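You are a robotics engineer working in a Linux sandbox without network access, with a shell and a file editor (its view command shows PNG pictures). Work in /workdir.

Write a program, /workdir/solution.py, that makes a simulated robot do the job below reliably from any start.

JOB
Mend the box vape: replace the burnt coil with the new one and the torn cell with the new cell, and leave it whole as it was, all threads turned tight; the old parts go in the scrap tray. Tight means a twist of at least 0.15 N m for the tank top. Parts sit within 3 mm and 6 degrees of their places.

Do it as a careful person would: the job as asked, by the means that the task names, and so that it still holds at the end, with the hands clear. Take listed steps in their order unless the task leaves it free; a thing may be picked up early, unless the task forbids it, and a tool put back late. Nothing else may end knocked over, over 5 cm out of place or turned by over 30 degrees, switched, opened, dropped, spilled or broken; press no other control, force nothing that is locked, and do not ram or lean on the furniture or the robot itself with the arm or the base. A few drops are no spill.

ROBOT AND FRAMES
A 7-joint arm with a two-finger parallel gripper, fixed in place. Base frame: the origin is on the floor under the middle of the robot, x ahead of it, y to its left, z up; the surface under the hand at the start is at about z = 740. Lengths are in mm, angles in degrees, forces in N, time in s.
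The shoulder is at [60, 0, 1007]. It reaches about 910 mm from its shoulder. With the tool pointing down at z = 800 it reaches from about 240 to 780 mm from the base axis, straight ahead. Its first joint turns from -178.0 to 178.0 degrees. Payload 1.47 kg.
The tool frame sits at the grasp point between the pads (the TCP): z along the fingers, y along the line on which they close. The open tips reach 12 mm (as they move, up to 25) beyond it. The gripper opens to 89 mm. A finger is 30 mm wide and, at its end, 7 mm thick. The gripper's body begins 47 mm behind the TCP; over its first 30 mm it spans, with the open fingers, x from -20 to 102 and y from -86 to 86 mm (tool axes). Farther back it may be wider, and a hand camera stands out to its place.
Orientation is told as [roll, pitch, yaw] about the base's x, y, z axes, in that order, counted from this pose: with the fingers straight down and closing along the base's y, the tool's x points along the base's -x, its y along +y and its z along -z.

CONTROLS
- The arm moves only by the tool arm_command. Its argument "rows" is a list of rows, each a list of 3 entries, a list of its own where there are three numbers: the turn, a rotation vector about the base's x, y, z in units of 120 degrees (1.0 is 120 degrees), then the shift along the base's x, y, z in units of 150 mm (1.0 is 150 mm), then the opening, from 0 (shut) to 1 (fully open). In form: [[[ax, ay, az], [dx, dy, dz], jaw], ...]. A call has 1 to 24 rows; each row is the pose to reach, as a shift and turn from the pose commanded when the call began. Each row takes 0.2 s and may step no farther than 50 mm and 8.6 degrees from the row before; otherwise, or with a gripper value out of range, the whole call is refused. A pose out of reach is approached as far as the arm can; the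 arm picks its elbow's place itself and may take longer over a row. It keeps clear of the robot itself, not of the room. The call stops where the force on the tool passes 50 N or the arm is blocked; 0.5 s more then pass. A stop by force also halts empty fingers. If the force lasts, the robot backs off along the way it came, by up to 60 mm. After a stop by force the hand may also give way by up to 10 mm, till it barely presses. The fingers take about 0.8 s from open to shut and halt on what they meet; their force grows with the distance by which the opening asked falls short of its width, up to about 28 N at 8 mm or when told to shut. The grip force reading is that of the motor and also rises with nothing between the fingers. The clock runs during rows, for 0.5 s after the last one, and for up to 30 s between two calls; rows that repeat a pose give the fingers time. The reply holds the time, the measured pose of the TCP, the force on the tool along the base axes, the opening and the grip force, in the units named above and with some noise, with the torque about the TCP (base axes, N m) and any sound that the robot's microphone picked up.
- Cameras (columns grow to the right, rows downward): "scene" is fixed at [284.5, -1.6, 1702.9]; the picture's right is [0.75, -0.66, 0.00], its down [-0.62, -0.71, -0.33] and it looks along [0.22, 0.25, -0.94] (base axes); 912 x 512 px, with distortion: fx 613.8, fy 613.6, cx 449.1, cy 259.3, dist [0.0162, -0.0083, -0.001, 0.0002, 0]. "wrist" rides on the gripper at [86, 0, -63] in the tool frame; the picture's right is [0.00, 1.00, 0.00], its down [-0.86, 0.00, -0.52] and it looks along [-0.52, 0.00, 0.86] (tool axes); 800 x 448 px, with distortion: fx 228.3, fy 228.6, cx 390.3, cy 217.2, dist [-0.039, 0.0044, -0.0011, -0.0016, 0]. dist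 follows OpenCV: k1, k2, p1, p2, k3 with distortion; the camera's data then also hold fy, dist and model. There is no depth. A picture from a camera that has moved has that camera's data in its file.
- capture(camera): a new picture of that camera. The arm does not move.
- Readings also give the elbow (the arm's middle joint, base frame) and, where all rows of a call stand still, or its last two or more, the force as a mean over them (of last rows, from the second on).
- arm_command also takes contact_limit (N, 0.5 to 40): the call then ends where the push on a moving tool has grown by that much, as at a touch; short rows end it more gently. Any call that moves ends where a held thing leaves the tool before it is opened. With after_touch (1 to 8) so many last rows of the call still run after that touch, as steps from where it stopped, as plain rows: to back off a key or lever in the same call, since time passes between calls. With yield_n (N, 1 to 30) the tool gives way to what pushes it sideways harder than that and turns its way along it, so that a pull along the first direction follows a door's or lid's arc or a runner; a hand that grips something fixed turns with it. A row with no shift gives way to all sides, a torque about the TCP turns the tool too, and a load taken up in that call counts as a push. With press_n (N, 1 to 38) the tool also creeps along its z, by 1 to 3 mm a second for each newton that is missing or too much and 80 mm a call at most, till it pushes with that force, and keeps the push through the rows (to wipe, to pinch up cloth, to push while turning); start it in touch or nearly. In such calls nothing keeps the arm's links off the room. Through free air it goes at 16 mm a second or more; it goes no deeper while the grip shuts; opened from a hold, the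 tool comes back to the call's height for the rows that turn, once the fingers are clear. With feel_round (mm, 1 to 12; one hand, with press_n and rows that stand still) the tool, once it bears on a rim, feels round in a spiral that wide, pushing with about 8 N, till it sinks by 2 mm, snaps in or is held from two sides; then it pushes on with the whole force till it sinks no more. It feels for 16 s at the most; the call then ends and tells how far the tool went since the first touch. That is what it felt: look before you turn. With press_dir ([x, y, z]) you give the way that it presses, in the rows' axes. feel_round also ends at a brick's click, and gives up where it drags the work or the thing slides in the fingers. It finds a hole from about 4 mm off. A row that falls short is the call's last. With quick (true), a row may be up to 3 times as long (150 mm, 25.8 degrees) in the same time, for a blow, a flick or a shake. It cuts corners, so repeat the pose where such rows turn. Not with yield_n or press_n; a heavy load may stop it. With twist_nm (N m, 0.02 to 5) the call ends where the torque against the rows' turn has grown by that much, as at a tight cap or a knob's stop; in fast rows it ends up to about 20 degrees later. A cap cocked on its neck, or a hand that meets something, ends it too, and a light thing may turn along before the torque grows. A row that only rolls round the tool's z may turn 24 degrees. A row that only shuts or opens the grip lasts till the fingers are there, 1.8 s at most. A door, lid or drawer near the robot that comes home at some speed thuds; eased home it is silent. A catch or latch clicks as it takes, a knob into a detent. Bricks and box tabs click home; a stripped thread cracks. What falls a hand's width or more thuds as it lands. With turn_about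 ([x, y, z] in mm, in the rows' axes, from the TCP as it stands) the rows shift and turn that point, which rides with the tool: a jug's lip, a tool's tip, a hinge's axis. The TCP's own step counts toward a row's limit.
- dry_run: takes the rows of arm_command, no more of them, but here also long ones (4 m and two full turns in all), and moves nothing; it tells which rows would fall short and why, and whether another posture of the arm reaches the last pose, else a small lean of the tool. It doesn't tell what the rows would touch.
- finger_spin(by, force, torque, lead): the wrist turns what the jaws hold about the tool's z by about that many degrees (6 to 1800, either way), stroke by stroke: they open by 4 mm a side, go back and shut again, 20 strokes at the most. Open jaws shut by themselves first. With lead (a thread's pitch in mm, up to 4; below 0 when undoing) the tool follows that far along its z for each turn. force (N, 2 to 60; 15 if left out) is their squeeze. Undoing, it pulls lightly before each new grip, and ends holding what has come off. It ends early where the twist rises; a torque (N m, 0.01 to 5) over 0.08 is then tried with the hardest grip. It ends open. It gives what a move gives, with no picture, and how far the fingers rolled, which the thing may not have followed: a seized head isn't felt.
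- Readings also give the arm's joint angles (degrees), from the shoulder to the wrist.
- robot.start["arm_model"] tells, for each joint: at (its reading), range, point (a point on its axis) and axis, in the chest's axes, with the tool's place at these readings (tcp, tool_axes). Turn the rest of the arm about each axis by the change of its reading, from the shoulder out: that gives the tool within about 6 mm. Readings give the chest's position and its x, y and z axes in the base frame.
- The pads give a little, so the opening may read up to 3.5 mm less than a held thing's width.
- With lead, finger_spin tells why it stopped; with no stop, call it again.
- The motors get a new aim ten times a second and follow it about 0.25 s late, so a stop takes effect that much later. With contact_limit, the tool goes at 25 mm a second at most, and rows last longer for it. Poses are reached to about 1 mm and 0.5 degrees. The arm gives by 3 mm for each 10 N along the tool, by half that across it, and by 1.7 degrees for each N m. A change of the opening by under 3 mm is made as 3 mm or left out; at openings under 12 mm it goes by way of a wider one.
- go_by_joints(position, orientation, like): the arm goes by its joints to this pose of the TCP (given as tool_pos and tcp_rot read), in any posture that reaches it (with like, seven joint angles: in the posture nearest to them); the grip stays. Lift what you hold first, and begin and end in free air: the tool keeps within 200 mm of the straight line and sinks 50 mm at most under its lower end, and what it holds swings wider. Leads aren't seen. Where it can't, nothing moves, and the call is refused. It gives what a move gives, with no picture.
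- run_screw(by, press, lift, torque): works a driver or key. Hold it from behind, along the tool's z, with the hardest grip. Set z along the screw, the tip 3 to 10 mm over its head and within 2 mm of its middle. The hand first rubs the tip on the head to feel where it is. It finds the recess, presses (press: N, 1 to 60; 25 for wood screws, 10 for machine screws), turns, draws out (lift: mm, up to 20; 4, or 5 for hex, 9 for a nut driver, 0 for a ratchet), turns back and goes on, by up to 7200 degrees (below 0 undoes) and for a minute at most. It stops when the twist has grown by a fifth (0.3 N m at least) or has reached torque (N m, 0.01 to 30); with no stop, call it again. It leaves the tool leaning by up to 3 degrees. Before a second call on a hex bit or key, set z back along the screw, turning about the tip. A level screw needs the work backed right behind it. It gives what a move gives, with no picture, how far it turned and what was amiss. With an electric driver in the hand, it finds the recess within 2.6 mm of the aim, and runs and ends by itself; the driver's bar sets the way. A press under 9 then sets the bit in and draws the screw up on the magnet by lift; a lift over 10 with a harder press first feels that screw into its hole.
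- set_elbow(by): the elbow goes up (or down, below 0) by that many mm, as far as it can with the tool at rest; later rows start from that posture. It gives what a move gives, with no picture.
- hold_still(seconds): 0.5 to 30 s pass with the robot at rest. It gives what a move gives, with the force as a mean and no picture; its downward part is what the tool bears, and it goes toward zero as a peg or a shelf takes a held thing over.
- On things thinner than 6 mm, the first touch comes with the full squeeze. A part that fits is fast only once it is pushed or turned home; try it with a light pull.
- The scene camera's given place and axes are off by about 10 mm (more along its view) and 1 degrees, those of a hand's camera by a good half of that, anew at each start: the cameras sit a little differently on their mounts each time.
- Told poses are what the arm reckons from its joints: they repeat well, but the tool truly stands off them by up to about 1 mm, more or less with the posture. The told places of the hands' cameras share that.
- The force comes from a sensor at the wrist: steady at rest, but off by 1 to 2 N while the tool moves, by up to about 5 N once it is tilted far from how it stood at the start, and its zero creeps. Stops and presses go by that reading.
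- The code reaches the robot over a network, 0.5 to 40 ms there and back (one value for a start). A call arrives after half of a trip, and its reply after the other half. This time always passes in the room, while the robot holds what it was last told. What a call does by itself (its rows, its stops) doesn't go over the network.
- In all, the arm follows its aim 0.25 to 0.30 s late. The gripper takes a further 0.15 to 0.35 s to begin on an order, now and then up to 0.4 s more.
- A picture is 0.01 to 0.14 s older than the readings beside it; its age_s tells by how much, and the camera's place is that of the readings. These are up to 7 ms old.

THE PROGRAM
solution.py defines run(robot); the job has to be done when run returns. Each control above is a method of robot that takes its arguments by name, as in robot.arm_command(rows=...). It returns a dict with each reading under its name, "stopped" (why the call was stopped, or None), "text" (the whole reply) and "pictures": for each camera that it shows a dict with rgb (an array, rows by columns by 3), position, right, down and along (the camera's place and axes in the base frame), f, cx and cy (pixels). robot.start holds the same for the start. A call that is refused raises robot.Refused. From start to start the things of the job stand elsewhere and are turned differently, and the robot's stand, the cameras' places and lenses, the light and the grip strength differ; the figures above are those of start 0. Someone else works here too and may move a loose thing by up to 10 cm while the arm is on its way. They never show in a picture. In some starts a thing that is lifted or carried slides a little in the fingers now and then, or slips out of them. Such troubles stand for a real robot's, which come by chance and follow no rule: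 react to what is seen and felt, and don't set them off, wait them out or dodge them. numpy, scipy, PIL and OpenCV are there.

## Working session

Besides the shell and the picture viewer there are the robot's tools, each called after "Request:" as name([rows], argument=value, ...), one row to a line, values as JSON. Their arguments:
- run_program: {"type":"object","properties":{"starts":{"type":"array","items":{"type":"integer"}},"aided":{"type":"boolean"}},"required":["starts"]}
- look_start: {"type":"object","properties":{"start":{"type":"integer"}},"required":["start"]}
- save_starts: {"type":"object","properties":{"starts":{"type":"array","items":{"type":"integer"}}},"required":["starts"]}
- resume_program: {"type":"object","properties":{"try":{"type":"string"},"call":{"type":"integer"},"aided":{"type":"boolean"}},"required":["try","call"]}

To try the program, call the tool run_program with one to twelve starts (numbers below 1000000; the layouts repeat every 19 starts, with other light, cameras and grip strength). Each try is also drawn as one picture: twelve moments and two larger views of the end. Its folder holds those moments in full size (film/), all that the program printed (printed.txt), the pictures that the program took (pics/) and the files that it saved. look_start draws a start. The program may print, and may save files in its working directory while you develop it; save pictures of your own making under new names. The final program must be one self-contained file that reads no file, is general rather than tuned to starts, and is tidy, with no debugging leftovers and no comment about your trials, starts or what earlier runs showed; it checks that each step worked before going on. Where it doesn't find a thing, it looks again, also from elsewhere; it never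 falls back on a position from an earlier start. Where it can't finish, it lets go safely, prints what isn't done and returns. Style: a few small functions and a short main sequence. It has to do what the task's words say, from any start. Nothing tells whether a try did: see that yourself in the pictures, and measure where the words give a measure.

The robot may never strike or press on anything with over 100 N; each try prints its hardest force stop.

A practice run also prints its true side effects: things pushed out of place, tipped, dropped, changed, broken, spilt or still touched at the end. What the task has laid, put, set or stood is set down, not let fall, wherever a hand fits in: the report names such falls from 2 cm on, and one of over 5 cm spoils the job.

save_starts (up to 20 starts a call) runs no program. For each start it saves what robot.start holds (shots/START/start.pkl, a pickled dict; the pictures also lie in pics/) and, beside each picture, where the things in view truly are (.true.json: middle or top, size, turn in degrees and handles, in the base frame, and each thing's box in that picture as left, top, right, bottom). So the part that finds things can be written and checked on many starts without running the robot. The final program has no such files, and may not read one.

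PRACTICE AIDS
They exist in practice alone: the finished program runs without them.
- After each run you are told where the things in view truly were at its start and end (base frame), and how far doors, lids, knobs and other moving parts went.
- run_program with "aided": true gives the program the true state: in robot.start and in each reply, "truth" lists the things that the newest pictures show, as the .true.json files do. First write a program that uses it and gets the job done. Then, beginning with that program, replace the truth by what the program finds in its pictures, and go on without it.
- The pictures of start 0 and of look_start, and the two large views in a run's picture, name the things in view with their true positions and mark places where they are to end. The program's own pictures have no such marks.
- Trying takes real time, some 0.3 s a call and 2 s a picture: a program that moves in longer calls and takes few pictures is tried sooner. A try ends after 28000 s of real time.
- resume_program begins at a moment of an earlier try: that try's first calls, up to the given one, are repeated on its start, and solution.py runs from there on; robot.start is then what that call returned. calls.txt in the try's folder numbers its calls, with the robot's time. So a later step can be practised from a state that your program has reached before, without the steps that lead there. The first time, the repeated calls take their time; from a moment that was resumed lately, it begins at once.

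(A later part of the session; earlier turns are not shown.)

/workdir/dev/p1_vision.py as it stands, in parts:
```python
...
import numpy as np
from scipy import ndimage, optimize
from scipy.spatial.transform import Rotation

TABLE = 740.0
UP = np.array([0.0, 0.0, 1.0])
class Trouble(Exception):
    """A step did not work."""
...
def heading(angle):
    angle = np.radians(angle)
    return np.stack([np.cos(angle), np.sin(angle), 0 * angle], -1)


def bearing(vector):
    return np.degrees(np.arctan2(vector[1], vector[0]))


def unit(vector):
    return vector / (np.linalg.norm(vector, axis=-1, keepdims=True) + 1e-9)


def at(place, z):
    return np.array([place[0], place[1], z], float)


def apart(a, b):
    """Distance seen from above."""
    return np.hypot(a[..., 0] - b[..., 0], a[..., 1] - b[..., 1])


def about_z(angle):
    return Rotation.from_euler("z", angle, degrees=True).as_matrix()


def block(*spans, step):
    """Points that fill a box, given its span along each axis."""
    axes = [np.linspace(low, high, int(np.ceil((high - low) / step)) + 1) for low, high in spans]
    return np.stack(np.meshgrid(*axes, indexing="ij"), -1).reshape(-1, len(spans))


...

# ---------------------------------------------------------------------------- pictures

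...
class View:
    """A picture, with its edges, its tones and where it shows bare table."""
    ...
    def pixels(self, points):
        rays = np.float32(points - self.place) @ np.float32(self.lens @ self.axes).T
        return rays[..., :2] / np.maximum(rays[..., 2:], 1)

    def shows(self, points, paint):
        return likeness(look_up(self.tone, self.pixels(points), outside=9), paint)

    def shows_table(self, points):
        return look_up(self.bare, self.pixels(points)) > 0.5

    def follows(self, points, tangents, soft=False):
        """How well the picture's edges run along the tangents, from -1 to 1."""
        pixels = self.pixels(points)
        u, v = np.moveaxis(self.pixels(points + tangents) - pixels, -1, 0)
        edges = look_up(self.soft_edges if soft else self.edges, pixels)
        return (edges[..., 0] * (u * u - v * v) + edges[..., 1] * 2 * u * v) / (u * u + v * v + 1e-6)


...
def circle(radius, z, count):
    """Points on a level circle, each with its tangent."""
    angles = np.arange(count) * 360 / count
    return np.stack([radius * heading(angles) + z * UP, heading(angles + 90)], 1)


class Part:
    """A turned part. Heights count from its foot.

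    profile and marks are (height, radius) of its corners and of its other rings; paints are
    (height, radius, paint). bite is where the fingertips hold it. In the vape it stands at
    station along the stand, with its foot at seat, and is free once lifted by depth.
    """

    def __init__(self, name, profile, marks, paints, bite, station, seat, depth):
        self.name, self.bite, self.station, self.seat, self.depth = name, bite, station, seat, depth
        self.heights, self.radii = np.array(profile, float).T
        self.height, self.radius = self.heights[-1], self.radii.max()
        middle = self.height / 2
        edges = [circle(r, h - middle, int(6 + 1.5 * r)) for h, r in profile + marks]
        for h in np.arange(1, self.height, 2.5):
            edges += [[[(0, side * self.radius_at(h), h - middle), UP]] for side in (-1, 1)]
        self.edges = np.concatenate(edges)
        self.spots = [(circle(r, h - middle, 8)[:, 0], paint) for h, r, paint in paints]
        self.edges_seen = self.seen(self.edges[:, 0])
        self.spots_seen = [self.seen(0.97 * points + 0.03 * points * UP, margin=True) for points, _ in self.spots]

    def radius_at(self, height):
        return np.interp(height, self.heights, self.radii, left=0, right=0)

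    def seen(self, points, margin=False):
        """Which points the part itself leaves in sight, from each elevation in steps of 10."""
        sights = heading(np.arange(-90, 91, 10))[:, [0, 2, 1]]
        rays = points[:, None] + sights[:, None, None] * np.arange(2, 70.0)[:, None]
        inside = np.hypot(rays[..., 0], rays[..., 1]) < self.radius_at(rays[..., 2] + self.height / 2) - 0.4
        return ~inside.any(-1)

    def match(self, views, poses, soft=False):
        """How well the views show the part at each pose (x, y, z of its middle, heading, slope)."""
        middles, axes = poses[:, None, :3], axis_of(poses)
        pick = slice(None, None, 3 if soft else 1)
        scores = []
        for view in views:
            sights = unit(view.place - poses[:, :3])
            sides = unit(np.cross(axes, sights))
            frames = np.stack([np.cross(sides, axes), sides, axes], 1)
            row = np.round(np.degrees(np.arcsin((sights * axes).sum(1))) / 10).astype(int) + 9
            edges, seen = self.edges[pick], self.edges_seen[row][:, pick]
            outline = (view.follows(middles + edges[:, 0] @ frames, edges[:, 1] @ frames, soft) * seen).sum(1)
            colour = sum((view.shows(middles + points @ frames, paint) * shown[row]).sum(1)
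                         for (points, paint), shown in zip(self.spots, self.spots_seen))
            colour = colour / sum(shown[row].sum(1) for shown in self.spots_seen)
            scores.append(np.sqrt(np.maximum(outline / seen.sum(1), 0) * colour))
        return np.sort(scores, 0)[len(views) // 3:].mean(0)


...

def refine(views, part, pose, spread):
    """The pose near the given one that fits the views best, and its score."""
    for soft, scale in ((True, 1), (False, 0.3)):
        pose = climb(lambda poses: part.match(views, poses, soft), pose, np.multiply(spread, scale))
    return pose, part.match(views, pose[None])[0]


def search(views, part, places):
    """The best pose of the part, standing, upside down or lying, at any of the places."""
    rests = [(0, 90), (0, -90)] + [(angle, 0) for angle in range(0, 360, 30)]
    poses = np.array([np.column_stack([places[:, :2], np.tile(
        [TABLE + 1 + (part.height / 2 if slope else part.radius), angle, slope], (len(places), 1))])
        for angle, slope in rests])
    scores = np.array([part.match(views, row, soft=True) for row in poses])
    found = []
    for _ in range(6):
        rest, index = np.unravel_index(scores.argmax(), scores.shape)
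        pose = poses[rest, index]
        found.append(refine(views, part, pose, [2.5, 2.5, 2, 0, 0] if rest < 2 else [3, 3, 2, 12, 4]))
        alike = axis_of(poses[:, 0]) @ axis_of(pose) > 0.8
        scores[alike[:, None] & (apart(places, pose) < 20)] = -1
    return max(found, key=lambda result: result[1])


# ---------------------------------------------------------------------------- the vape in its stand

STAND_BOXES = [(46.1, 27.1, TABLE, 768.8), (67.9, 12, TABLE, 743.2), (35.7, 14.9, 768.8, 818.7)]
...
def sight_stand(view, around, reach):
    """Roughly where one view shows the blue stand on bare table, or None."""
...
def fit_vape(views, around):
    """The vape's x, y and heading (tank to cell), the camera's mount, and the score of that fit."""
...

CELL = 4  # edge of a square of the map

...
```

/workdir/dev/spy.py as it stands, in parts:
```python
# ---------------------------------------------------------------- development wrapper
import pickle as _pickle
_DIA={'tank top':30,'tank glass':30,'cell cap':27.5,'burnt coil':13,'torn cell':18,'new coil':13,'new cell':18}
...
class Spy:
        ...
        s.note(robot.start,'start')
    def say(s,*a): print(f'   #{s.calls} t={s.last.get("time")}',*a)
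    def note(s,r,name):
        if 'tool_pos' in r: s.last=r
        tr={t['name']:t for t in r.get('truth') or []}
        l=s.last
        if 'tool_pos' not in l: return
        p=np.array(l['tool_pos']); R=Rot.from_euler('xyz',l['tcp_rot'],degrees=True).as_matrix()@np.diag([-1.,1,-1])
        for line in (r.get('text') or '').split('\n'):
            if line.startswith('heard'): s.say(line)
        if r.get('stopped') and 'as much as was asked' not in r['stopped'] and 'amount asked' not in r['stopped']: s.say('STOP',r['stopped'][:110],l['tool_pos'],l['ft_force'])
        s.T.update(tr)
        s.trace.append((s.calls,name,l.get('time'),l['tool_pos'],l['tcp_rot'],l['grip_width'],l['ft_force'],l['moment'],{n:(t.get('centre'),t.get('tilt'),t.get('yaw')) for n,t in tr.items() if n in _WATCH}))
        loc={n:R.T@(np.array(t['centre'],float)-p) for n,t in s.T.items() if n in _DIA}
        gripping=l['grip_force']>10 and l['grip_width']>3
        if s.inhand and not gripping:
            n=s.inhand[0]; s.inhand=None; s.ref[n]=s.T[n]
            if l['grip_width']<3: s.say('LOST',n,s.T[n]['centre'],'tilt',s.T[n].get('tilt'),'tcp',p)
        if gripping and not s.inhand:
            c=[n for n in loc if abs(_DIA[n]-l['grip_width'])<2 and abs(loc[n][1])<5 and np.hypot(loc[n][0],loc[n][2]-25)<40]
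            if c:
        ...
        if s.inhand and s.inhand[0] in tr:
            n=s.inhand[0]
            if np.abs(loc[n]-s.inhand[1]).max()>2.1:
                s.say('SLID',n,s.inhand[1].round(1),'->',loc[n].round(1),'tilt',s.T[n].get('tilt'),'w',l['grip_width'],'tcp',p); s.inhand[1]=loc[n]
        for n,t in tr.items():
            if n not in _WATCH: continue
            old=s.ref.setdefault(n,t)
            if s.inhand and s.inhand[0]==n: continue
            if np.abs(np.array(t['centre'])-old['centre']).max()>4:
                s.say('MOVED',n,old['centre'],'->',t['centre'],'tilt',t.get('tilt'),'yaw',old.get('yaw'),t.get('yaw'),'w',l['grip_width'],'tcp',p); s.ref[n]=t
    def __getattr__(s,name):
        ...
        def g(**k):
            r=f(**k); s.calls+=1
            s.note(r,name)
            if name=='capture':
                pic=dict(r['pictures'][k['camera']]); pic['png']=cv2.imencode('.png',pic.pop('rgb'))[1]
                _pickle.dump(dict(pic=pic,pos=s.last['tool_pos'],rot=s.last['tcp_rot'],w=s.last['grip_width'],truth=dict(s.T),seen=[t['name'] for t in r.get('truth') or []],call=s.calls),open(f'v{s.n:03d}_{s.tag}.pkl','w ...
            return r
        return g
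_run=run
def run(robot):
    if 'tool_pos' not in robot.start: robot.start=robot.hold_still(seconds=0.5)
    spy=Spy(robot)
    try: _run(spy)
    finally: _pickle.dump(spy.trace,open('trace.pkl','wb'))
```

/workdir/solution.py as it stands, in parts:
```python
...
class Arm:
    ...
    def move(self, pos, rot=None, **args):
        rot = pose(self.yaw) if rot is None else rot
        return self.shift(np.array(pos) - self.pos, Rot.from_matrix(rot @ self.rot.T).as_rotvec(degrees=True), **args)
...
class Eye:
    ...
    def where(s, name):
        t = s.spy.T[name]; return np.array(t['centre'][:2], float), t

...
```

```bash
cd /workdir/dev; df -h /workdir | tail -1; python -c "
import pickle
print({tuple(pickle.load(open(f'../shots/{s}/start.pkl','rb'))['chest position']) for s in range(38)})
import scipy,cv2,sys,numpy;print(scipy.__version__,cv2.__version__,sys.version,numpy.__version__)"
cp p1_vision.py p1_old.py
python - <<'E'
s=open('p1_vision.py').read()
s=s.replace('''from scipy import ndimage, optimize
''','''from scipy import interpolate, ndimage, optimize
''')
s=s.replace('''def bearing(vector):
    return np.degrees(np.arctan2(vector[1], vector[0]))''','''def bearing(vector):
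    return np.degrees(np.arctan2(vector[..., 1], vector[..., 0]))''')
s=s.replace('''    def shows(self, points, paint):''','''    def frames(self, points):
        return (abs(2 * self.pixels(points) / self.bare.shape[::-1] - 1) < 0.97).all(-1)

    def shows(self, points, paint):''')
a=s.index('class Part:'); b=s.index('def refine(')
s=s[:a]+'''class Part:
    """A turned part. Heights count from its foot.

    profile and marks are (height, radius) of its corners and of its other rings; paints are
    (height, radius, paint); slopes are those of its axis at rest. bite is where the fingertips
    hold it. In the vape it stands at station along the stand, with its foot at seat; it is free
    once lifted by depth, and on a rim it stands more than slack too high.
    """

    def __init__(self, name, profile, marks, paints, bite, station, seat, depth, slack, slopes=(90, -90, 0)):
        self.name, self.bite, self.slopes = name, bite, slopes
        self.station, self.seat, self.depth, self.slack = station, seat, depth, slack
        self.heights, self.radii = np.array(profile, float).T
        self.height, self.radius = self.heights[-1], self.radii.max()
        middle = self.height / 2
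        edges = [circle(r, h - middle, int(6 + 1.5 * r)) for h, r in profile + marks]
        for h in np.arange(1, self.height, 2.5):
            edges += [[[(0, side * self.radius_at(h), h - middle), UP]] for side in (-1, 1)]
        self.edges = np.concatenate(edges)
        self.spots = [(circle(r, h - middle, 8)[:, 0], paint) for h, r, paint in paints]
        self.edges_seen = self.seen(self.edges[:, 0])
        self.spots_seen = [self.seen(points) for points, _ in self.spots]

    def radius_at(self, height):
        return np.interp(height, self.heights, self.radii, left=0, right=0)

    def seen(self, points):
        """Which points the part itself leaves in sight, from each elevation in steps of 10."""
        sights = heading(np.arange(-90, 91, 10))[:, [0, 2, 1]]
        rays = points[:, None] + sights[:, None, None] * np.arange(2, 70.0)[:, None]
        inside = np.hypot(rays[..., 0], rays[..., 1]) < self.radius_at(rays[..., 2] + self.height / 2) - 0.4
        return ~inside.any(-1)

    def below(self, slope):
        """How far the part reaches below its middle."""
        slope = np.radians(slope)
        return (self.radii * np.cos(slope) - (self.heights - self.height / 2) * np.sin(slope)).max()

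    def outline(self, pose):
        """Points along the part's axis, 4 mm apart."""
        return pose[:3] + block((-self.height / 2, self.height / 2), step=4) * axis_of(pose)

    def match(self, views, poses, soft=False):
        """How well the views show the part at each pose (x, y, z of its middle, heading, slope)."""
        middles, axes = poses[:, None, :3], axis_of(poses)
        pick = slice(None, None, 3 if soft else 1)
        scores = []
        for view in views:
            sights = unit(view.place - poses[:, :3])
            sides = unit(np.cross(axes, sights))
            frames = np.stack([np.cross(sides, axes), sides, axes], 1)
            row = np.round(np.degrees(np.arcsin((sights * axes).sum(1))) / 10).astype(int) + 9
            edges, seen = self.edges[pick], self.edges_seen[row][:, pick]
            outline = (view.follows(middles + edges[:, 0] @ frames, edges[:, 1] @ frames, soft) * seen).sum(1)
            colour = sum((view.shows(middles + points @ frames, paint) * shown[row]).sum(1)
                         for (points, paint), shown in zip(self.spots, self.spots_seen))
            colour = colour / np.maximum(sum(shown[row].sum(1) for shown in self.spots_seen), 1)
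            scores.append(np.sqrt(np.maximum(outline / seen.sum(1), 0) * colour))
        # Some views have the part hidden, so only the better ones count.
        counted = np.maximum(np.ceil(0.6 * sum(view.frames(poses[:, :3]) for view in views)), min(len(views), 2))
        return (np.sort(scores, 0)[::-1] * (np.arange(len(views))[:, None] < counted)).sum(0) / counted


def axis_of(pose):
    """The direction from a part's foot to its top."""
    slope = np.radians(pose[..., 4:])
    return heading(pose[..., 3]) * np.cos(slope) + UP * np.sin(slope)


COIL = dict(profile=[(0, 6.3), (22, 6.5), (24, 4)], marks=[(5, 6.5), (11.5, 6.5), (19, 6.5)],
            bite=10.5, station=-18, seat=825, depth=8, slack=2.5)
CELL = dict(profile=[(0, 9), (65, 9)], marks=[(65, 6.8), (65, 3.7)], bite=51.5, station=18, seat=771, depth=49, slack=6)
OLD_COIL = Part("burnt coil", paints=[(3, 6.5, "red"), (8, 6.5, "burnt"), (20, 6.5, "burnt")], **COIL)
NEW_COIL = Part("new coil", paints=[(3, 6.5, "red"), (8, 6.5, "steel"), (15, 6.5, "white"), (24, 2, "white")], **COIL)
OLD_CELL = Part("torn cell", paints=[(5, 9, "pink"), (20, 9, "pink"), (35, 9, "pink"), (65, 5.3, "white")], **CELL)
NEW_CELL = Part("new cell", paints=[(5, 9, "green"), (32, 9, "green"), (60, 9, "green"), (65, 5.3, "white")], **CELL)
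TOP = Part("tank top", [(0, 9.3), (12, 9.3), (13, 6), (26.5, 6), (27, 15), (37, 15), (39.5, 13), (40, 8), (53.5, 6.4)],
           [(53.5, 2.8)], [(6, 9.3, "steel"), (32, 15, "steel"), (44, 7.5, "black"), (50, 7, "black")],
           bite=28, station=-18, seat=835.5, depth=25, slack=2.5, slopes=(90, 6))
GLASS = Part("tank glass", [(0, 15), (30, 15)], [(0, 12), (30, 12)], [(8, 15, "clear"), (22, 15, "clear")],
             bite=9, station=-18, seat=830, depth=19, slack=1.6, slopes=(90, 0))
CAP = Part("cell cap", [(0, 14), (18.5, 14), (21, 12.2)], [], [(4, 14, "black"), (15, 14, "black"), (21, 9, "black")],
           bite=4, station=18, seat=821, depth=15, slack=5)


'''+s[b:]
a=s.index('def search('); b=s.index('# ---------------------------------------------------------------------------- the vape in')
s=s[:a]+'''def search(views, part, places):
    """The best pose of the part, standing, upside down or lying, at any of the places, and its score."""
    if not len(places):
        return None, 0
    rests = [(angle, slope) for slope in part.slopes for angle in range(0, 360, 360 if abs(slope) == 90 else 30)]
    poses = np.array([np.hstack([places + UP * part.below(slope), np.tile([angle, slope], (len(places), 1))])
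                      for angle, slope in rests])
    scores = np.array([part.match(views, row, soft=True) for row in poses])
    found = []
    for _ in range(8):
        pose = poses[np.unravel_index(scores.argmax(), scores.shape)]
        found.append(refine(views, part, pose, [2.5, 2.5, 2, 0, 0] if abs(pose[4]) == 90 else [3, 3, 2, 12, 4]))
        alike = axis_of(poses[:, 0]) @ axis_of(pose) > 0.8
        scores[alike[:, None] & (apart(places, pose) < 20)] = -1
    return max(found, key=lambda result: result[1])


'''+s[b:]
a=s.index('CELL = 4  #')
s=s[:a]+'''SQUARE = 4  # edge of a square of the map
TRAY_FLOOR = 4  # over the table


def within(mask):
    """How far each square lies inside the mask."""
    return ndimage.distance_transform_edt(mask) * SQUARE


def largest(mask):
    labels, _ = ndimage.label(mask)
    return (labels == np.bincount(labels[mask], minlength=1).argmax()) & mask


class Map:
    """The table round a place, seen from above: where it is bare, the tray, and how high things stand."""

    def __init__(self, middle):
        self.grid = block((-500, 500), (-500, 500), (TABLE, TABLE), step=SQUARE).reshape(251, 251, 3) + at(middle, 0)
        self.heights, self.wide = np.zeros((251, 251)), np.zeros((251, 251), bool)
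        self.seen_from, self.layers = np.full((251, 251), np.inf), np.zeros((4, 251, 251), bool)

    def update(self, views, centre):
        """Take over what views from round a centre show, unless it is far off and was seen from closer."""
        def table(height):
            return np.any([view.shows_table(self.grid + height * UP) for view in views], 0)

        def share(height, *paints):
            return np.mean([np.any([view.shows(self.grid + height * UP, paint) > 0.15 for paint in paints], 0)
                            for view in views], 0)

        distance = apart(self.grid, centre)
        fresh = distance < np.maximum(self.seen_from, 200)
        self.seen_from[fresh] = distance[fresh]
        self.layers[:, fresh] = np.array([
            table(0), (share(TRAY_FLOOR, "yellow") > 0) & (share(20, "yellow") > 0) & ~table(20),
            share(5, "wood", "blue") >= 0.5, table(40) | (share(40, "yellow", "wood") > 0)])[:, fresh]
        bare, yellow, low, short = self.layers
        self.bare, yellow = largest(bare), largest(yellow & ~bare)
        self.tray, self.tray_floor = ndimage.binary_fill_holes(yellow), within(yellow) > 8
        self.low = self.tray | low
        # What is wide and of no known colour may be a leaning leaflet.
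        inside = within(~self.bare & ~self.low)
        self.wide = within(inside < 30) < 34
        self.heights = np.where(within(short | self.bare) < 9, 70, 30).clip(1.4 * inside, 270)
        self.heights[self.bare | self.tray_floor] = 0

    def read(self, layer, points):
        index = np.clip(np.round((points[..., :2] - self.grid[0, 0, :2]) / SQUARE).astype(int), 0, 250)
        return layer[index[..., 0], index[..., 1]]

    def covered(self, points, radius):
        """The squares within a radius of any of the points."""
        return np.any([apart(self.grid, point) < radius for point in points], 0)

    def floor(self, place):
        """The height of what a part there stands on: the table, or the tray or holder."""
        return TABLE + (TRAY_FLOOR + 0.5) * (self.low[self.covered([place], 22)].mean() > 0.45)
'''
open('p1_vision.py','w').write(s)
E
cat > p2_job.py <<'E'


# ---------------------------------------------------------------------------- the arm
# A stance is the TCP's x, y, z and the hand's roll, tilt (which raises the camera) and yaw.

RISE = np.array([0, 0, 1.0, 0, 0, 0])
SPIN = np.array([0, 0, 0, 0, 0, 1.0])
SHOULDER = np.array([60, 0, 1007])
WIDE_OPEN = 88.8
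TIP = 25  # how far the fingertips reach beyond the TCP
LEAN = -19  # the tilt at which a lying part is taken; a quarter turn from there stands it up

Load = namedtuple("Load", "part foot axis")  # a held part, in the tool's axes


class Slip(Exception):
    """The held part has left the fingers."""


def tool_axes(stance):
    return Rotation.from_euler("xyz", stance[..., 3:], degrees=True).as_matrix() * [-1, 1, -1]


def wound(yaw, place):
    """The yaw as the wrist counts it: its range is a full turn from the bearing of the place on."""
    return bearing(place) + (yaw - bearing(place)) % 360


def in_reach(stances):
    along = tool_axes(stances)[..., 2]
    wrist = stances[:, :3] - 247 * along - SHOULDER
    stretch = np.hypot((wrist * along).sum(1), np.linalg.norm(np.cross(wrist, along), axis=1) - 76)
    twist = abs(stances[:, 5] - bearing(stances) - 180)
    return (stretch > 250) & (stretch < 635) & (twist < np.where(stances[:, 4] > 40, 45, 156))


class Arm:
    """The arm, its latest readings and what it holds."""

    def __init__(self, robot):
        self.robot, self.state = robot, robot.start
        self.opening, self.load = WIDE_OPEN, None

    @property
    def stance(self):
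        place, (roll, tilt, yaw) = self.reading("tool_pos"), self.state["tcp_rot"]
        return np.r_[place, roll, tilt, wound(yaw, place)]

    def reading(self, name):
        return np.array(self.state[name], float)

    def heard(self, sound):
        return any(line.startswith("heard") and sound in line for line in self.state["text"].splitlines())

    def go(self, *way, mm=20, deg=7.5, rest=0, **options):
        """Move through the stances at so many mm and degrees a row; tells whether a stop ended the move."""
        way = np.array([self.stance, *way])
        steps = np.linalg.norm(np.diff(way, axis=0).reshape(-1, 2, 3), axis=2)
        marks = np.r_[0, np.cumsum((steps / [mm, deg]).max(1) + 1e-6)]
        way = interpolate.interp1d(marks, way, axis=0)(np.linspace(0, marks[-1], int(marks[-1]) + 2)[1:])
        for batch in np.array_split(way, np.ceil(len(way) / min(22, 170 // deg))):
            turns = Rotation.from_matrix(tool_axes(batch) @ tool_axes(self.stance).T).as_rotvec(degrees=True)
            rows = [[list(turn / 120), list(shift / 150), self.opening / WIDE_OPEN]
                    for turn, shift in zip(turns, batch[:, :3] - self.stance[:3])]
            self.state = self.robot.arm_command(rows=rows + rows[-1:] * rest, **options)
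            stopped = self.state["stopped"]
            if self.load and (self.state["grip_width"] < 5 or "left the tool" in (stopped or "")):
                self.load = None
                raise Slip
            if stopped and options:
                return True
            if stopped or np.linalg.norm(self.stance[:3] - batch[-1, :3]) > 10:
                raise Trouble("the arm did not get where it was sent")
        return False

    def shift(self, by, **options):
        return self.go(self.stance + by, **options)

    def settle(self, stance):
        self.go(stance, rest=1)
        for _ in range(3):
            if abs(stance - self.stance)[:3].max() > 0.35:
                self.shift(0.7 * (stance - self.stance), rest=1)

    def touch(self, height):
        """Go down gently to a height; tells whether something was met."""
        return self.shift(RISE * (height - self.stance[2]), mm=2.5, contact_limit=2.5)

    def grip(self, opening):
        self.opening, self.load = opening, None
        self.shift(0, rest=1)

    def open_round(self, part):
        self.grip(2 * part.radius + 14)

    def seize(self, part, foot, axis):
        """Shut the fingers on a part with that foot and axis; tells whether they hold it."""
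        self.grip(0)
        if abs(self.state["grip_width"] - 2 * part.radius) > 2.5:
            self.open_round(part)
            return False
        in_plane = tool_axes(self.stance) * [1, 0, 1]
        self.load = Load(part, (foot - self.stance[:3]) @ in_plane, unit(axis @ in_plane))
        return True

    def outline(self, stances):
        """Points of the hand and its load at each stance."""
        half = self.state["grip_width"] / 2
        points = [block((-15, 15), (-half - 7, half + 7), (13, TIP), step=8),
                  block((-15, 15), (-half - 15, half + 15), (-15, 13), step=14),
                  block((-20, 20), (-half - 45, half + 45), (-47, -15), step=16),
                  block((-20, 102), (-65, 65), (-77, -47), step=16),
                  block((-45, 105), (-65, 65), (-300, -77), step=30)]
        if self.load:
            part, foot, axis = self.load
            points += [foot + part.height / 2 * axis + part.edges[:, 0] @ [np.cross([0, 1, 0], axis), [0, 1, 0], axis]]
        return stances[:, None, :3] + np.vstack(points) @ tool_axes(stances).transpose(0, 2, 1)


def grasps(part, pose):
    """Stances for taking hold of a loose part, and the cost of each in further handling."""
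    floor = pose[2] - part.below(pose[4])
    if abs(pose[4]) == 90:
        best, tip = (0 if pose[4] > 0 else LEAN), at(pose, floor + part.bite)
        yaws = [(bearing(pose) + twist, 0) for twist in range(30, 331, 10)]
    else:
        best, tip = pose[4] + LEAN, at(pose[:3] + axis_of(pose) * max(16 - part.height / 2, part.height / 20), floor)
        yaws = [(wound(pose[3] + 180, pose), 0), (wound(pose[3], pose), 150)]
    stances, costs = [], []
    for tilt, extra in ((best, 0), (0, 150), (15, 160), (30, 170)):
        lowest = floor + 1.2 + 15 * abs(np.sin(np.radians(tilt)))
        for yaw, cost in yaws:
            stance = np.r_[tip[:2], max(tip[2], lowest), 0, tilt, yaw]
            stances.append(stance - np.r_[TIP * tool_axes(stance)[:, 2], 0, 0, 0])
            costs.append(cost + extra)
    return np.array(stances), np.array(costs)


def righting_tilt(load):
    """The tilt at which the held part stands upright, or else comes closest to that by quarter turns."""
    upright = np.degrees(np.arctan2(-load.axis[0], -load.axis[2]))
    tilts = (upright + np.array([0, -90, 90, 180]) + 180) % 360 - 180
    return tilts[np.argmax((tilts > -32) & (tilts < 76))]


# ---------------------------------------------------------------------------- the job

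LOOK_HEIGHT = 930
MARGIN = 12  # kept under the hand and its load on the way
LIKELY, SURE = 0.2, 0.36  # scores of a part worth a closer look, and of one that is there
PITCH = 0.75  # of the tank top's thread, which takes three turns
STROKE = 300
TIGHT = 0.28
PROBES = [np.r_[radius * heading(angle), 0, 0, 0]
          for radius, count in ((0, 1), (1.3, 6), (2.6, 12)) for angle in np.arange(count) * 360 / count]


class Job:
    """What is known of the vape and the table, and the steps of the work."""

    def __init__(self, robot):
        self.robot, self.arm = robot, Arm(robot)
        self.mount, self.vape, self.map, self.views = np.zeros(6), None, None, []
        self.fitted = {TOP: -3 * PITCH, GLASS: 0, OLD_COIL: 0, CAP: -1, OLD_CELL: 0}  # how far over its seat each is
        self.last_seen = {}

    # ---- looking

    def look(self, camera="wrist"):
        return View(self.robot.capture(camera=camera)["pictures"][camera], self.mount * (camera == "wrist"))

    def look_round(self, near):
        """Take views from all sides of a place, or as close to it as the hand may go; returns their centre."""
        allowed = self.map.grid[~self.map.wide & (abs(apart(self.map.grid, 0 * UP) - 545) < 140)]
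        centre = allowed[apart(allowed, near).argmin()]
        turns = list(zip(bearing(centre) + np.arange(36, 360, 72), (25, -25, 0, 25, -25)))
        self.views = []
        for yaw, aside in turns[::1 if self.arm.stance[5] < turns[2][0] else -1]:
            stance = np.r_[at(centre + aside * heading(yaw + 90), LOOK_HEIGHT), 0, 0, yaw]
            self.travel(self.raised(stance[None])[0])
            if not self.arm.load and self.arm.opening != WIDE_OPEN:
                self.arm.grip(WIDE_OPEN)
            self.views.append(self.look())
        return centre

    def survey(self, near):
        centre = self.look_round(near)
        self.map.update(self.views, centre)

    def locate(self):
        """Find the vape, and by it how the hand's camera sits on its mount."""
        guesses = [sight_stand(self.look("scene"), 0 * UP, 840), *(560 * heading(np.array([0, 35, -35, 70, -70])))]
        for guess in (guess for guess in guesses if guess is not None):
            side = bearing(guess)
            self.arm.state = self.robot.go_by_joints(
                position=[*(0.9 * guess[:2]), 1050], orientation=[0, 0, side + 50], like=[side, 10, 0, 100, 0, 70, 130])
            stand = sight_stand(self.look(), guess, 260)
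            if stand is not None:
                self.map = Map(stand)
                centre = self.look_round(stand)
                vape, mount, score = fit_vape(self.views, stand)
                if score > 0.35:
                    self.vape, self.mount = vape, mount
                    return self.map.update(self.views, centre)
                self.arm.shift(RISE * 100)
        raise Trouble("the vape was not found")

    def find(self, part):
        """The pose of a loose part. Looks where it was last seen, then all round the vape."""
        checked = np.zeros_like(self.map.wide)
        ring = at(self.vape, 0) + 230 * heading(self.vape[2] + np.array([180, 240, 300, 0, 120, 60]))
        for centre in [self.last_seen.get(part, self.vape), *ring]:
            for _ in range(3):
                self.survey(centre)
                middle, around = self.map.covered([centre], 16), self.map.covered([centre], 350)
                wanted = ~(self.map.bare | self.map.tray_floor | self.map.wide | checked | self.stand(0))
                pose, score = search(self.views, part, self.map.grid[middle | wanted & self.map.covered([centre], 50)])
                if score > SURE:
                    self.last_seen[part] = pose
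                    return np.r_[pose[:2], self.map.floor(pose) + part.below(pose[4]), pose[3:]]
                checked |= self.map.covered([centre], 35)
                centre, score = search(self.views, part, self.map.grid[wanted & around & ~checked])
                if score < LIKELY:
                    break
        raise Trouble(f"the {part.name} was not found")

    # ---- getting about

    def stand(self, box):
        """The squares that one of the stand's boxes covers."""
        local = abs((self.map.grid - at(self.vape, 0)) @ about_z(self.vape[2]))
        return (local[..., :2] < np.add(STAND_BOXES[box][:2], 3)).all(-1)

    def heights(self, without=None):
        """The map's heights, with the vape as it now is and the parts that were set down."""
        heights = self.map.heights.copy()
        for part, pose in self.last_seen.items():
            under = self.map.covered(part.outline(pose), part.radius + (9 if part is without else 2))
            heights[under] = 0 if part is without else np.maximum(heights[under], 2 * part.below(pose[4]) + TRAY_FLOOR)
        if self.vape is not None:
            heights[self.stand(0)], heights[self.stand(2)] = 30, 93
            for part in self.fitted:
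                under = self.map.covered([self.over(part, 0)], 18)
                heights[under] = np.maximum(heights[under], part.seat + part.height - TABLE)
        return heights

    def clearance(self, stances, floor=-40, without=None):
        """How far the hand and its load stay over the things, whose flanks count as steep slopes."""
        heights = self.heights(without)
        ground = cv2.dilate(np.where(heights > 0, heights, floor).clip(floor), np.ones((3, 3)))
        for _ in range(15):
            ground = np.maximum(ground, cv2.dilate(ground, np.ones((3, 3))) - 4 * SQUARE)
        points = self.arm.outline(stances)
        return (points[..., 2] - TABLE - self.map.read(ground, points)).min(1)

    def raised(self, stances):
        """The stances, lifted where needed. An empty hand also stays over any part that is not on the map."""
        lack = MARGIN - self.clearance(stances, floor=TRAY_FLOOR if self.arm.load else 65)
        return stances + RISE * np.maximum(lack, 0)[:, None]

    def travel(self, goal):
        """Go to a stance on a low way over whatever stands between."""
        way = self.raised(np.linspace(self.arm.stance, goal, 60))
        way[:, 2] = ndimage.maximum_filter1d(way[:, 2], 5)
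        for leg in (way[:1], way, [goal]):
            if abs(leg[-1] - self.arm.stance).max() > 1:
                self.arm.go(*leg)

    def choose(self, stances, costs, without=None):
        """The stance that is in reach, has room and costs least."""
        reached = in_reach(stances) & in_reach(stances + 50 * RISE)
        if not reached.any():
            raise Trouble("a place is out of reach")
        stances, costs = stances[reached], costs[reached]
        room = np.minimum(self.clearance(stances, without=without), 30)
        return stances[np.argmin(costs - 4 * room + 0.05 * abs(stances[:, 5] - self.arm.stance[5]))]

    def over(self, part, height):
        """The stance with the fingertips at a height over the part's seat, and the camera away from the tank."""
        place = at(self.vape, part.seat + height + TIP) + part.station * heading(self.vape[2])
        return np.r_[place, 0, 0, np.clip(wound(self.vape[2] + 180, place), bearing(place) + 30, bearing(place) + 330)]

    # ---- loose parts

    def pick(self, part):
        """Take hold of a part that stands or lies loose; tells whether that worked."""
        pose = self.find(part)
        self.arm.open_round(part)
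        stance = self.choose(*grasps(part, pose), without=part)
        hover = stance + RISE * (pose[2] + part.below(-pose[4]) + 10 - self.arm.outline(stance[None])[..., 2].min())
        self.travel(hover)
        self.arm.settle(hover)
        seen, score = refine([self.look()], part, pose, [2, 2, 0, 0, 0])
        if score < LIKELY or apart(seen, pose) > 5:
            return False
        self.arm.touch(stance[2])
        foot = pose[:3] - axis_of(pose) * part.height / 2
        if self.arm.stance[2] > stance[2] + 3 or not self.arm.seize(part, foot, axis_of(pose)):
            self.arm.go(hover, mm=8)
            return False
        del self.last_seen[part]
        self.map.heights[self.map.covered(part.outline(pose), part.radius + 9)] = 0
        return True

    def spot_for(self, load, scrap):
        """The stance for setting the load down: in the tray as it is, or on the table and as upright as can be."""
        room = within((self.map.tray_floor if scrap else self.map.bare) & (self.heights() == 0))[::4, ::4]
        spots = self.map.grid[::4, ::4][room > 0] + UP * TRAY_FLOOR * scrap
        costs = 8 * np.maximum(55 - room[room > 0], 0) + apart(spots, self.vape) + 0.5 * apart(spots, self.arm.stance)
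        costs += 3 * np.maximum(apart(spots, 0 * UP) - 650, 0)
        tilt = self.arm.stance[4] if scrap else righting_tilt(load)
        best = np.repeat(np.argsort(costs)[:150], 15)
        stances = np.zeros((len(best), 6))
        stances[:, 4], stances[:, 5] = tilt, bearing(spots[best]) + np.resize(np.arange(40, 321, 20), len(best))
        stances[:, :3] = spots[best] - tool_axes(stances) @ (load.foot + load.axis * load.part.height / 2)
        stances[:, 2] += spots[0, 2] - self.arm.outline(stances[:1])[..., 2].min()
        # A part that lies with its top toward the robot cannot be stood up.
        inward = -(tool_axes(stances) @ load.axis * heading(bearing(stances))).sum(1)
        return self.choose(stances, costs[best] + 200 * (inward > 0.5))

    def put(self, part):
        """Set the held part down: an old one in the scrap tray, any other on a free spot."""
        load, scrap = self.arm.load, part in (OLD_COIL, OLD_CELL)
        for last_try in (False, True):
            stance = self.spot_for(load, scrap)
            self.travel(stance + 20 * RISE)
            if self.arm.touch(stance[2] - 8) and (last_try or abs(self.arm.stance[2] - stance[2]) < 3):
                break
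            self.survey(stance)
        else:
            raise Trouble(f"there is no place for the {part.name}")
        axes = tool_axes(stance)
        axis = axes @ load.axis
        middle = stance[:3] + axes @ load.foot + axis * part.height / 2
        self.last_seen[part] = np.r_[middle, bearing(axis), np.degrees(np.arcsin(axis[2]))]
        self.arm.open_round(part)
        self.arm.shift(RISE * (part.height + 10), mm=10)
        return True

    # ---- parts in the vape

    def feel(self, part):
        """How far over its seat the part stands in the vape, or None if it is not there."""
        home = self.over(part, part.height)
        self.travel(home + RISE * (part.depth + 8))
        self.arm.grip(0)
        touched = self.arm.touch(home[2] - 4)
        lift = self.arm.stance[2] - home[2]
        self.arm.shift(RISE * 12)
        return lift if touched else None

    def take(self, part, lift):
        """Take a part out of the vape, where it stands so far over its seat; tells whether that worked."""
        self.survey(self.vape)
        self.arm.open_round(part)
        stance, hover = self.over(part, part.bite + lift), self.over(part, part.height + lift + 10)
        self.travel(hover)
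        self.arm.settle(hover)
        if self.arm.touch(stance[2]) or not self.arm.seize(part, at(stance, part.seat + lift), UP):
            self.arm.go(hover, mm=8)
            return False
        fast = self.fitted.pop(part, None) is not None
        if part is TOP:
            self.unscrew(lift)
        if part is CAP and fast:
            self.pop()
        self.arm.go(np.r_[self.over(part, part.bite + part.depth + 5)[:5], self.arm.stance[5]], mm=8)
        return True

    def seat(self, part):
        """Put the held part in its seat; tells whether it sits. If it cannot go in as it is held, it is set down."""
        load = self.arm.load
        if load.axis[2] < -0.998:
            home = self.over(part, 0)
            home[:3] = at(home, part.seat) - tool_axes(home) @ load.foot
            entry = home + RISE * (part.depth + 5)
            self.travel(entry)
            for probe in PROBES:
                self.arm.settle(entry + probe)
                if not self.arm.touch(home[2] - 8):
                    break
                if self.arm.stance[2] < home[2] + part.slack:
                    return self.leave(part)
                self.arm.shift(RISE * 3)
            self.arm.go(entry)
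        self.put(part)
        return False

    def leave(self, part):
        """Let go of a part in the vape and feel whether it sits."""
        self.arm.open_round(part)
        self.arm.go(self.over(part, part.height + 12), mm=10)
        self.fitted[part] = 0
        lift = self.feel(part)
        if lift is None or lift > 1.6:
            del self.fitted[part]
            self.last_seen[part] = np.r_[self.over(part, 0)[:3], 0, 90]
        return part in self.fitted

    # ---- the thread and the snap fit

    def regrip(self, twist, lift):
        """Take a new grip on the tank top, with the wrist so far along its range."""
        stance = self.over(TOP, TOP.bite + lift)
        stance[5] = bearing(stance) + twist
        self.arm.open_round(TOP)
        self.arm.go(np.r_[self.arm.stance[:5], stance[5]], deg=22)
        self.arm.settle(stance)
        if not self.arm.seize(TOP, at(stance, TOP.seat + lift), UP):
            raise Trouble("the tank top is not where it should be")

    def unscrew(self, lift):
        """Turn the tank top till a light pull no longer has the vape's weight on it."""
        rise = PITCH * STROKE / 360
        for _ in range(7):
            self.regrip(30, min(lift, 0))
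            self.arm.shift(RISE * rise + SPIN * STROKE, deg=22)
            lift += rise
            if lift > 0:
                before = self.arm.stance
                self.arm.shift(RISE * 4, mm=2, rest=1)
                if self.arm.reading("ft_force")[2] > -1.5:
                    return
                self.arm.go(before)
        raise Trouble("the tank top does not come off")

    def screw(self):
        """Turn the tank top down, slowly toward the end of its thread, and then tight."""
        sink = PITCH * STROKE / 360
        self.arm.open_round(TOP)
        self.arm.go(self.over(TOP, TOP.bite), mm=8)
        for stroke in range(7):
            self.regrip(330, max(-sink * stroke, -3 * PITCH))
            self.arm.shift(-RISE)
            pace = dict(deg=22, twist_nm=0.2) if stroke < 3 else dict(deg=4, twist_nm=0.12)
            if self.arm.shift(-RISE * sink - SPIN * STROKE, **pace):
                break
        self.regrip(120, -3 * PITCH)
        for _ in range(30):
            self.arm.shift(-2 * SPIN)
            if self.arm.reading("moment")[2] > TIGHT:
                self.arm.open_round(TOP)
                return self.arm.shift(RISE * 40, mm=10)
        raise Trouble("the tank top does not get tight")

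    def pop(self):
        """Cant the cap so that the vape jams in its stand, and pull till the cap comes loose."""
        arm, yaw = self.arm, self.arm.stance[5]
        side, axis = heading(yaw - 90), heading(yaw)
        force, moment = arm.reading("ft_force"), arm.reading("moment")
        arm.shift(RISE * 1.5)
        for _ in range(30):
            push = (force - arm.reading("ft_force")) @ side
            cant = (moment - arm.reading("moment")) @ axis + 0.015 * push
            if push > 7 and cant > 0.1:
                break
            arm.shift(np.r_[side * np.clip((8 - push) * 0.15, -1, 1), np.clip((0.3 - cant) * 1.5, -0.7, 0.7), 0, 0],
                      turn_about=[0, 0, -90])
        for _ in range(15):
            arm.shift(np.r_[-tool_axes(arm.stance)[:, 2], 0, 0, 0])
            if arm.heard("pop"):
                return arm.go(self.over(CAP, CAP.bite + 9), mm=2, deg=1)
        raise Trouble("the cell cap does not come off")

    def press(self):
        """Press the cap with the shut fingertips till it snaps home."""
        self.arm.touch(self.over(CAP, CAP.height - 4)[2])
        for _ in range(25):
            self.arm.shift(-1.5 * RISE)
            snapped = self.arm.heard("snap")
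            if snapped or self.arm.reading("ft_force")[2] > 38:
                break
        self.arm.shift(RISE * 30, mm=3)
        if not snapped:
            raise Trouble("the cell cap does not snap home")

    # ---- whole steps

    def grasp(self, part):
        """Take hold of a part, wherever it is; tells whether that worked."""
        lift = self.fitted.get(part)
        if lift is None and part in self.last_seen and apart(self.last_seen[part], self.over(part, 0)) < 30:
            lift = self.feel(part)
        if lift is None:
            return self.pick(part)
        self.last_seen.pop(part, None)
        return self.take(part, lift)

    def bring(self, part, deliver):
        """Grasp a part and deliver it, anew if it slips or has been moved."""
        for _ in range(10):
            try:
                if self.grasp(part) and deliver(part):
                    return
            except Slip:
                self.last_seen[part] = np.r_[self.arm.stance[:3], 0, 90]
        raise Trouble(f"the {part.name} could not be brought to its place")

    def check_scrap(self, part):
        if not self.map.read(self.map.tray, self.find(part)):
            self.bring(part, self.put)

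    def let_go(self):
        """Set down what is held and lift the hand clear."""
        try:
            if self.arm.load:
                part = self.arm.load.part
                self.arm.touch(TABLE + TIP)
                self.arm.open_round(part)
            self.arm.shift(RISE * max(LOOK_HEIGHT - self.arm.stance[2], 0), mm=10)
        except (Trouble, Slip, self.robot.Refused):
            print("The hand could not be lifted clear.")


def run(robot):
    job = Job(robot)
    steps = [
        ("find the vape", job.locate),
        ("unscrew the tank top", lambda: job.bring(TOP, job.put)),
        ("lift off the glass", lambda: job.bring(GLASS, job.put)),
        ("scrap the burnt coil", lambda: job.bring(OLD_COIL, job.put)),
        ("fit the new coil", lambda: job.bring(NEW_COIL, job.seat)),
        ("fit the glass", lambda: job.bring(GLASS, job.seat)),
        ("fit the tank top", lambda: job.bring(TOP, job.seat)),
        ("turn it tight", job.screw),
        ("pull off the cell cap", lambda: job.bring(CAP, job.put)),
        ("scrap the torn cell", lambda: job.bring(OLD_CELL, job.put)),
        ("fit the new cell", lambda: job.bring(NEW_CELL, job.seat)),
        ("fit the cell cap", lambda: job.bring(CAP, job.seat)),
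        ("press it home", job.press),
        ("check that the burnt coil is in the tray", lambda: job.check_scrap(OLD_COIL)),
        ("check that the torn cell is in the tray", lambda: job.check_scrap(OLD_CELL)),
    ]
    for done, (_, step) in enumerate(steps):
        try:
            step()
        except (Trouble, Slip, robot.Refused) as trouble:
            print(f"Stopped: {trouble}. Not done:", "; ".join(name for name, _ in steps[done:]))
            return job.let_go()
    print("The vape is mended and the old parts are in the scrap tray.")
E
python - <<'E'
import re
s=open('/workdir/dev/spy.py').read()
open('/workdir/dev/spy_old.py','w').write(s)
s=s.replace("import pickle as _pickle","import pickle as _pickle, sys as _sys, time as _time, traceback as _tb\nRot=Rotation\n_LOG=open('log.txt','w',buffering=1)\nnp.set_printoptions(suppress=True,precision=2,linewidth=200)")
s=s.replace('''def say(s,*a): print(f'   #{s.calls} t={s.last.get("time")}',*a)''','''def say(s,*a): print(f'#{s.calls} t={s.last.get("time")} v{s.n}',*a,file=_LOG)''')
s=s.replace("old['centre']).max()>4:","old['centre']).max()>7:")
s=s.replace("            if name=='capture':\n","            if name=='capture':\n                s.tag=_sys._getframe(2).f_code.co_name\n")
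a=s.index('_run=run')
s=s[:a]+'''_run=run
_SPY=[None]
def _fmt(x):
    if isinstance(x,Part): return x.name
    if isinstance(x,Load): return 'load'
    if isinstance(x,np.ndarray): return str(x.round(1)) if x.size<10 else f'[{len(x)}]'
    if isinstance(x,(float,np.floating)): return f'{x:.2f}'
    if isinstance(x,(tuple,list)): return '('+' '.join(_fmt(y) for y in x if not isinstance(y,View))+')'
    return '' if isinstance(x,(Job,Arm)) else getattr(x,'__name__',str(x))
def _watch(owner,name,extra=None,before=False):
    f=owner[name] if isinstance(owner,dict) else getattr(owner,name)
    def g(*a,**k):
        if before: _SPY[0].say('>>',name,_fmt(a))
        r=f(*a,**k)
        if not before and not (name=='refine' and len(a[0])>1): _SPY[0].say(name,_fmt(a),'=',_fmt(r),extra(a,r) if extra else '')
        return r
    g.__name__=name
    if isinstance(owner,dict): owner[name]=g
    else: setattr(owner,name,g)
def _err(part,pose):
    t=_SPY[0].T.get(part.name)
    return '' if t is None or pose is None else f"err {(pose[:3]-t['centre']).round(1)} tilt {t.get('tilt')}"
_G=globals()
_watch(_G,'search',lambda a,r:_err(a[1],r[0])); _watch(_G,'refine',lambda a,r:_err(a[1],r[0])); _watch(_G,'fit_vape'); _watch(_G,'sight_stand')
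for _n in ('bring','screw','press','check_scrap','put','seat','pop'): _watch(Job,_n,before=True)
for _n in ('feel','choose','look_round','pick','take','leave'): _watch(Job,_n)
_watch(Job,'screw',lambda a,r:''); _watch(Arm,'touch',lambda a,r:f'{a[0].stance[:3].round(1)} +{a[0].stance[2]-a[1]:.1f}')
_watch(Arm,'seize',lambda a,r:f"w {a[0].state['grip_width']} "+(_fmt(a[0].load.foot) if r else ''))
_watch(Arm,'settle',lambda a,r:_fmt((a[0].stance-a[1])[:3]))
def run(robot):
    if 'tool_pos' not in robot.start: robot.start=robot.hold_still(seconds=0.5)
    spy=_SPY[0]=Spy(robot)
    try: _run(spy)
    except Exception: spy.say(_tb.format_exc()); print(_tb.format_exc()[-400:])
    finally:
        spy.say('END',{n:(spy.T[n]['centre'],spy.T[n].get('tilt')) for n in _DIA if n in spy.T},'cpu',_time.process_time()); _pickle.dump(spy.trace,open('trace.pkl','wb'))
'''
open('/workdir/dev/spy.py','w').write(s)
E
cat > mk.sh <<'E'
cd /workdir/dev; cat p1_vision.py p2_job.py > sol.py; cat sol.py $1 > ../solution.py; python -m py_compile ../solution.py && wc -l sol.py
E
sh mk.sh spy.py
```

```text
/dev/vda        252G  2.7G   79G   4% /
{(-0.1, 0.1, 1007.0), (0.1, 0.1, 1007.2), (0.0, 0.2, 1007.0), (0.0, -0.1, 1007.0), (-0.0, -0.1, 1007.1), (-0.1, -0.1, 1007.0), (0.1, -0.1, 1007.0), (0.1, -0.1, 1007.1), (0.0, -0.0, 1007.0), (0.0, -0.0, 1007.1), (0.1, -0.1, 1006.8), (0.1, -0.1, 1006.9), (-0.2, -0.0, 1007.0), (0.1, 0.0, 1007.0), (0.2, 0.0, 1007.0), (0.0, 0.0, 1006.9), (0.2, -0.1, 1006.9), (-0.1, -0.0, 1007.0), (0.1, -0.3, 1007.1), (-0.0, 0.1, 1007.0), (0.0, 0.1, 1007.1), (0.2, 0.0, 1007.1), (-0.1, 0.0, 1007.1), (0.2, 0.2, 1006.7), (0.1, 0.1, 1007.0)}
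1.16.1 4.12.0 3.13.15 (main, Aug  5 2026, 12:25:43) [GCC 15.3.0] 2.3.5
932 sol.py
```

```bash
cd /workdir/dev; wc -l p1_vision.py p2_job.py spy.py ../solution.py; python -c "
from sol import *
print(PROBES[1], COIL.keys(), TOP.below(6), TOP.below(90), NEW_CELL.outline(np.array([0,0,0,0,0.])).shape)
s,c=grasps(NEW_COIL,np.array([433,336,746.5,30,0.])); print(s.round(1),c,in_reach(s))
for st in s[[0,1,2]]:
    ax=tool_axes(st); l=Load(NEW_COIL,np.zeros(3),axis_of(np.array([0,0,0,30,0.]))@ax); print(righting_tilt(l))
"
```

```text
   392 p1_vision.py
   540 p2_job.py
    92 spy.py
  1024 ../solution.py
  2048 total
[1.3 0.  0.  0.  0.  0. ] dict_keys(['profile', 'marks', 'bite', 'station', 'seat', 'depth', 'slack']) 14.891696314707186 26.75 (18, 3)
[[443.5 342.1 769.7   0.  -19.  210. ]
 [429.4 333.9 769.7   0.  -19.  390. ]
 [436.5 338.  766.2   0.    0.  210. ]
 [436.5 338.  766.2   0.    0.  390. ]
 [430.9 334.8 769.2   0.   15.  210. ]
 [442.1 341.2 769.2   0.   15.  390. ]
 [425.6 331.8 770.4   0.   30.  210. ]
 [447.3 344.2 770.4   0.   30.  390. ]] [  0 150 150 300 160 310 170 320] [ True False  True False  True False  True False]
19.0
19.0
0.0
```

Request:
run_program(starts=[0], aided=true)

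```text
start 0: the program ran to its end; ended at 804 s after 558 calls; force stops 0; side effects: none; picture: runs/027_start0/film.png
truly, at the start (base frame, mm): new coil middle [487.0, 297.0, 752.0], turned 45.0 degrees; tank glass middle [570.0, 193.0, 845.0], turned -90.0 degrees; new cell middle [602.0, 354.0, 772.0], turned 128.0 degrees; tank top middle [570.0, 193.0, 853.0], turned -90.0 degrees; drip tip middle [570.0, 193.0, 878.0], turned -90.0 degrees; cell cap middle [570.0, 157.0, 831.0], turned -90.0 degrees; scrap top [560.0, -15.0, 744.0], turned -90.0 degrees; box vape middle [570.0, 175.0, 790.0], turned -90.0 degrees; spares holder middle [540.0, 345.0, 753.0], turned -90.0 degrees
truly, at the end (base frame, mm): tank glass middle [570.0, 193.0, 845.0], turned -96.0 degrees; tank top middle [570.0, 193.0, 853.0], turned 114.0 degrees; cell cap middle [570.0, 157.0, 831.0], turned -91.0 degrees; burnt coil middle [559.0, -5.0, 756.0], turned -101.0 degrees; torn cell middle [574.0, 27.0, 776.0], turned -94.0 degrees; scrap top [560.0, -15.0, 744.0], turned -90.0 degrees; box vape middle [570.0, 175.0, 790.0], turned -90.0 degrees; scrap tray middle [560.0, -15.0, 750.0], turned -90.0 degrees; vape leaflet middle [805.0, 236.0, 873.0], turned -92.0 degrees; spares holder middle [540.0, 345.0, 753.0], turned -90.0 degrees; thumb nut middle [550.0, -190.0, 747.0], turned -90.0 degrees; thumb nut middle [610.0, -190.0, 747.0], turned -90.0 degrees; thumb nut middle [490.0, -190.0, 747.0], turned -90.0 degrees; thumb nut middle [670.0, -190.0, 747.0], turned -90.0 degrees
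Stopped: the arm did not get where it was sent. Not done: press it home; check that the burnt coil is in the tray; check that the torn cell is in the tray
```

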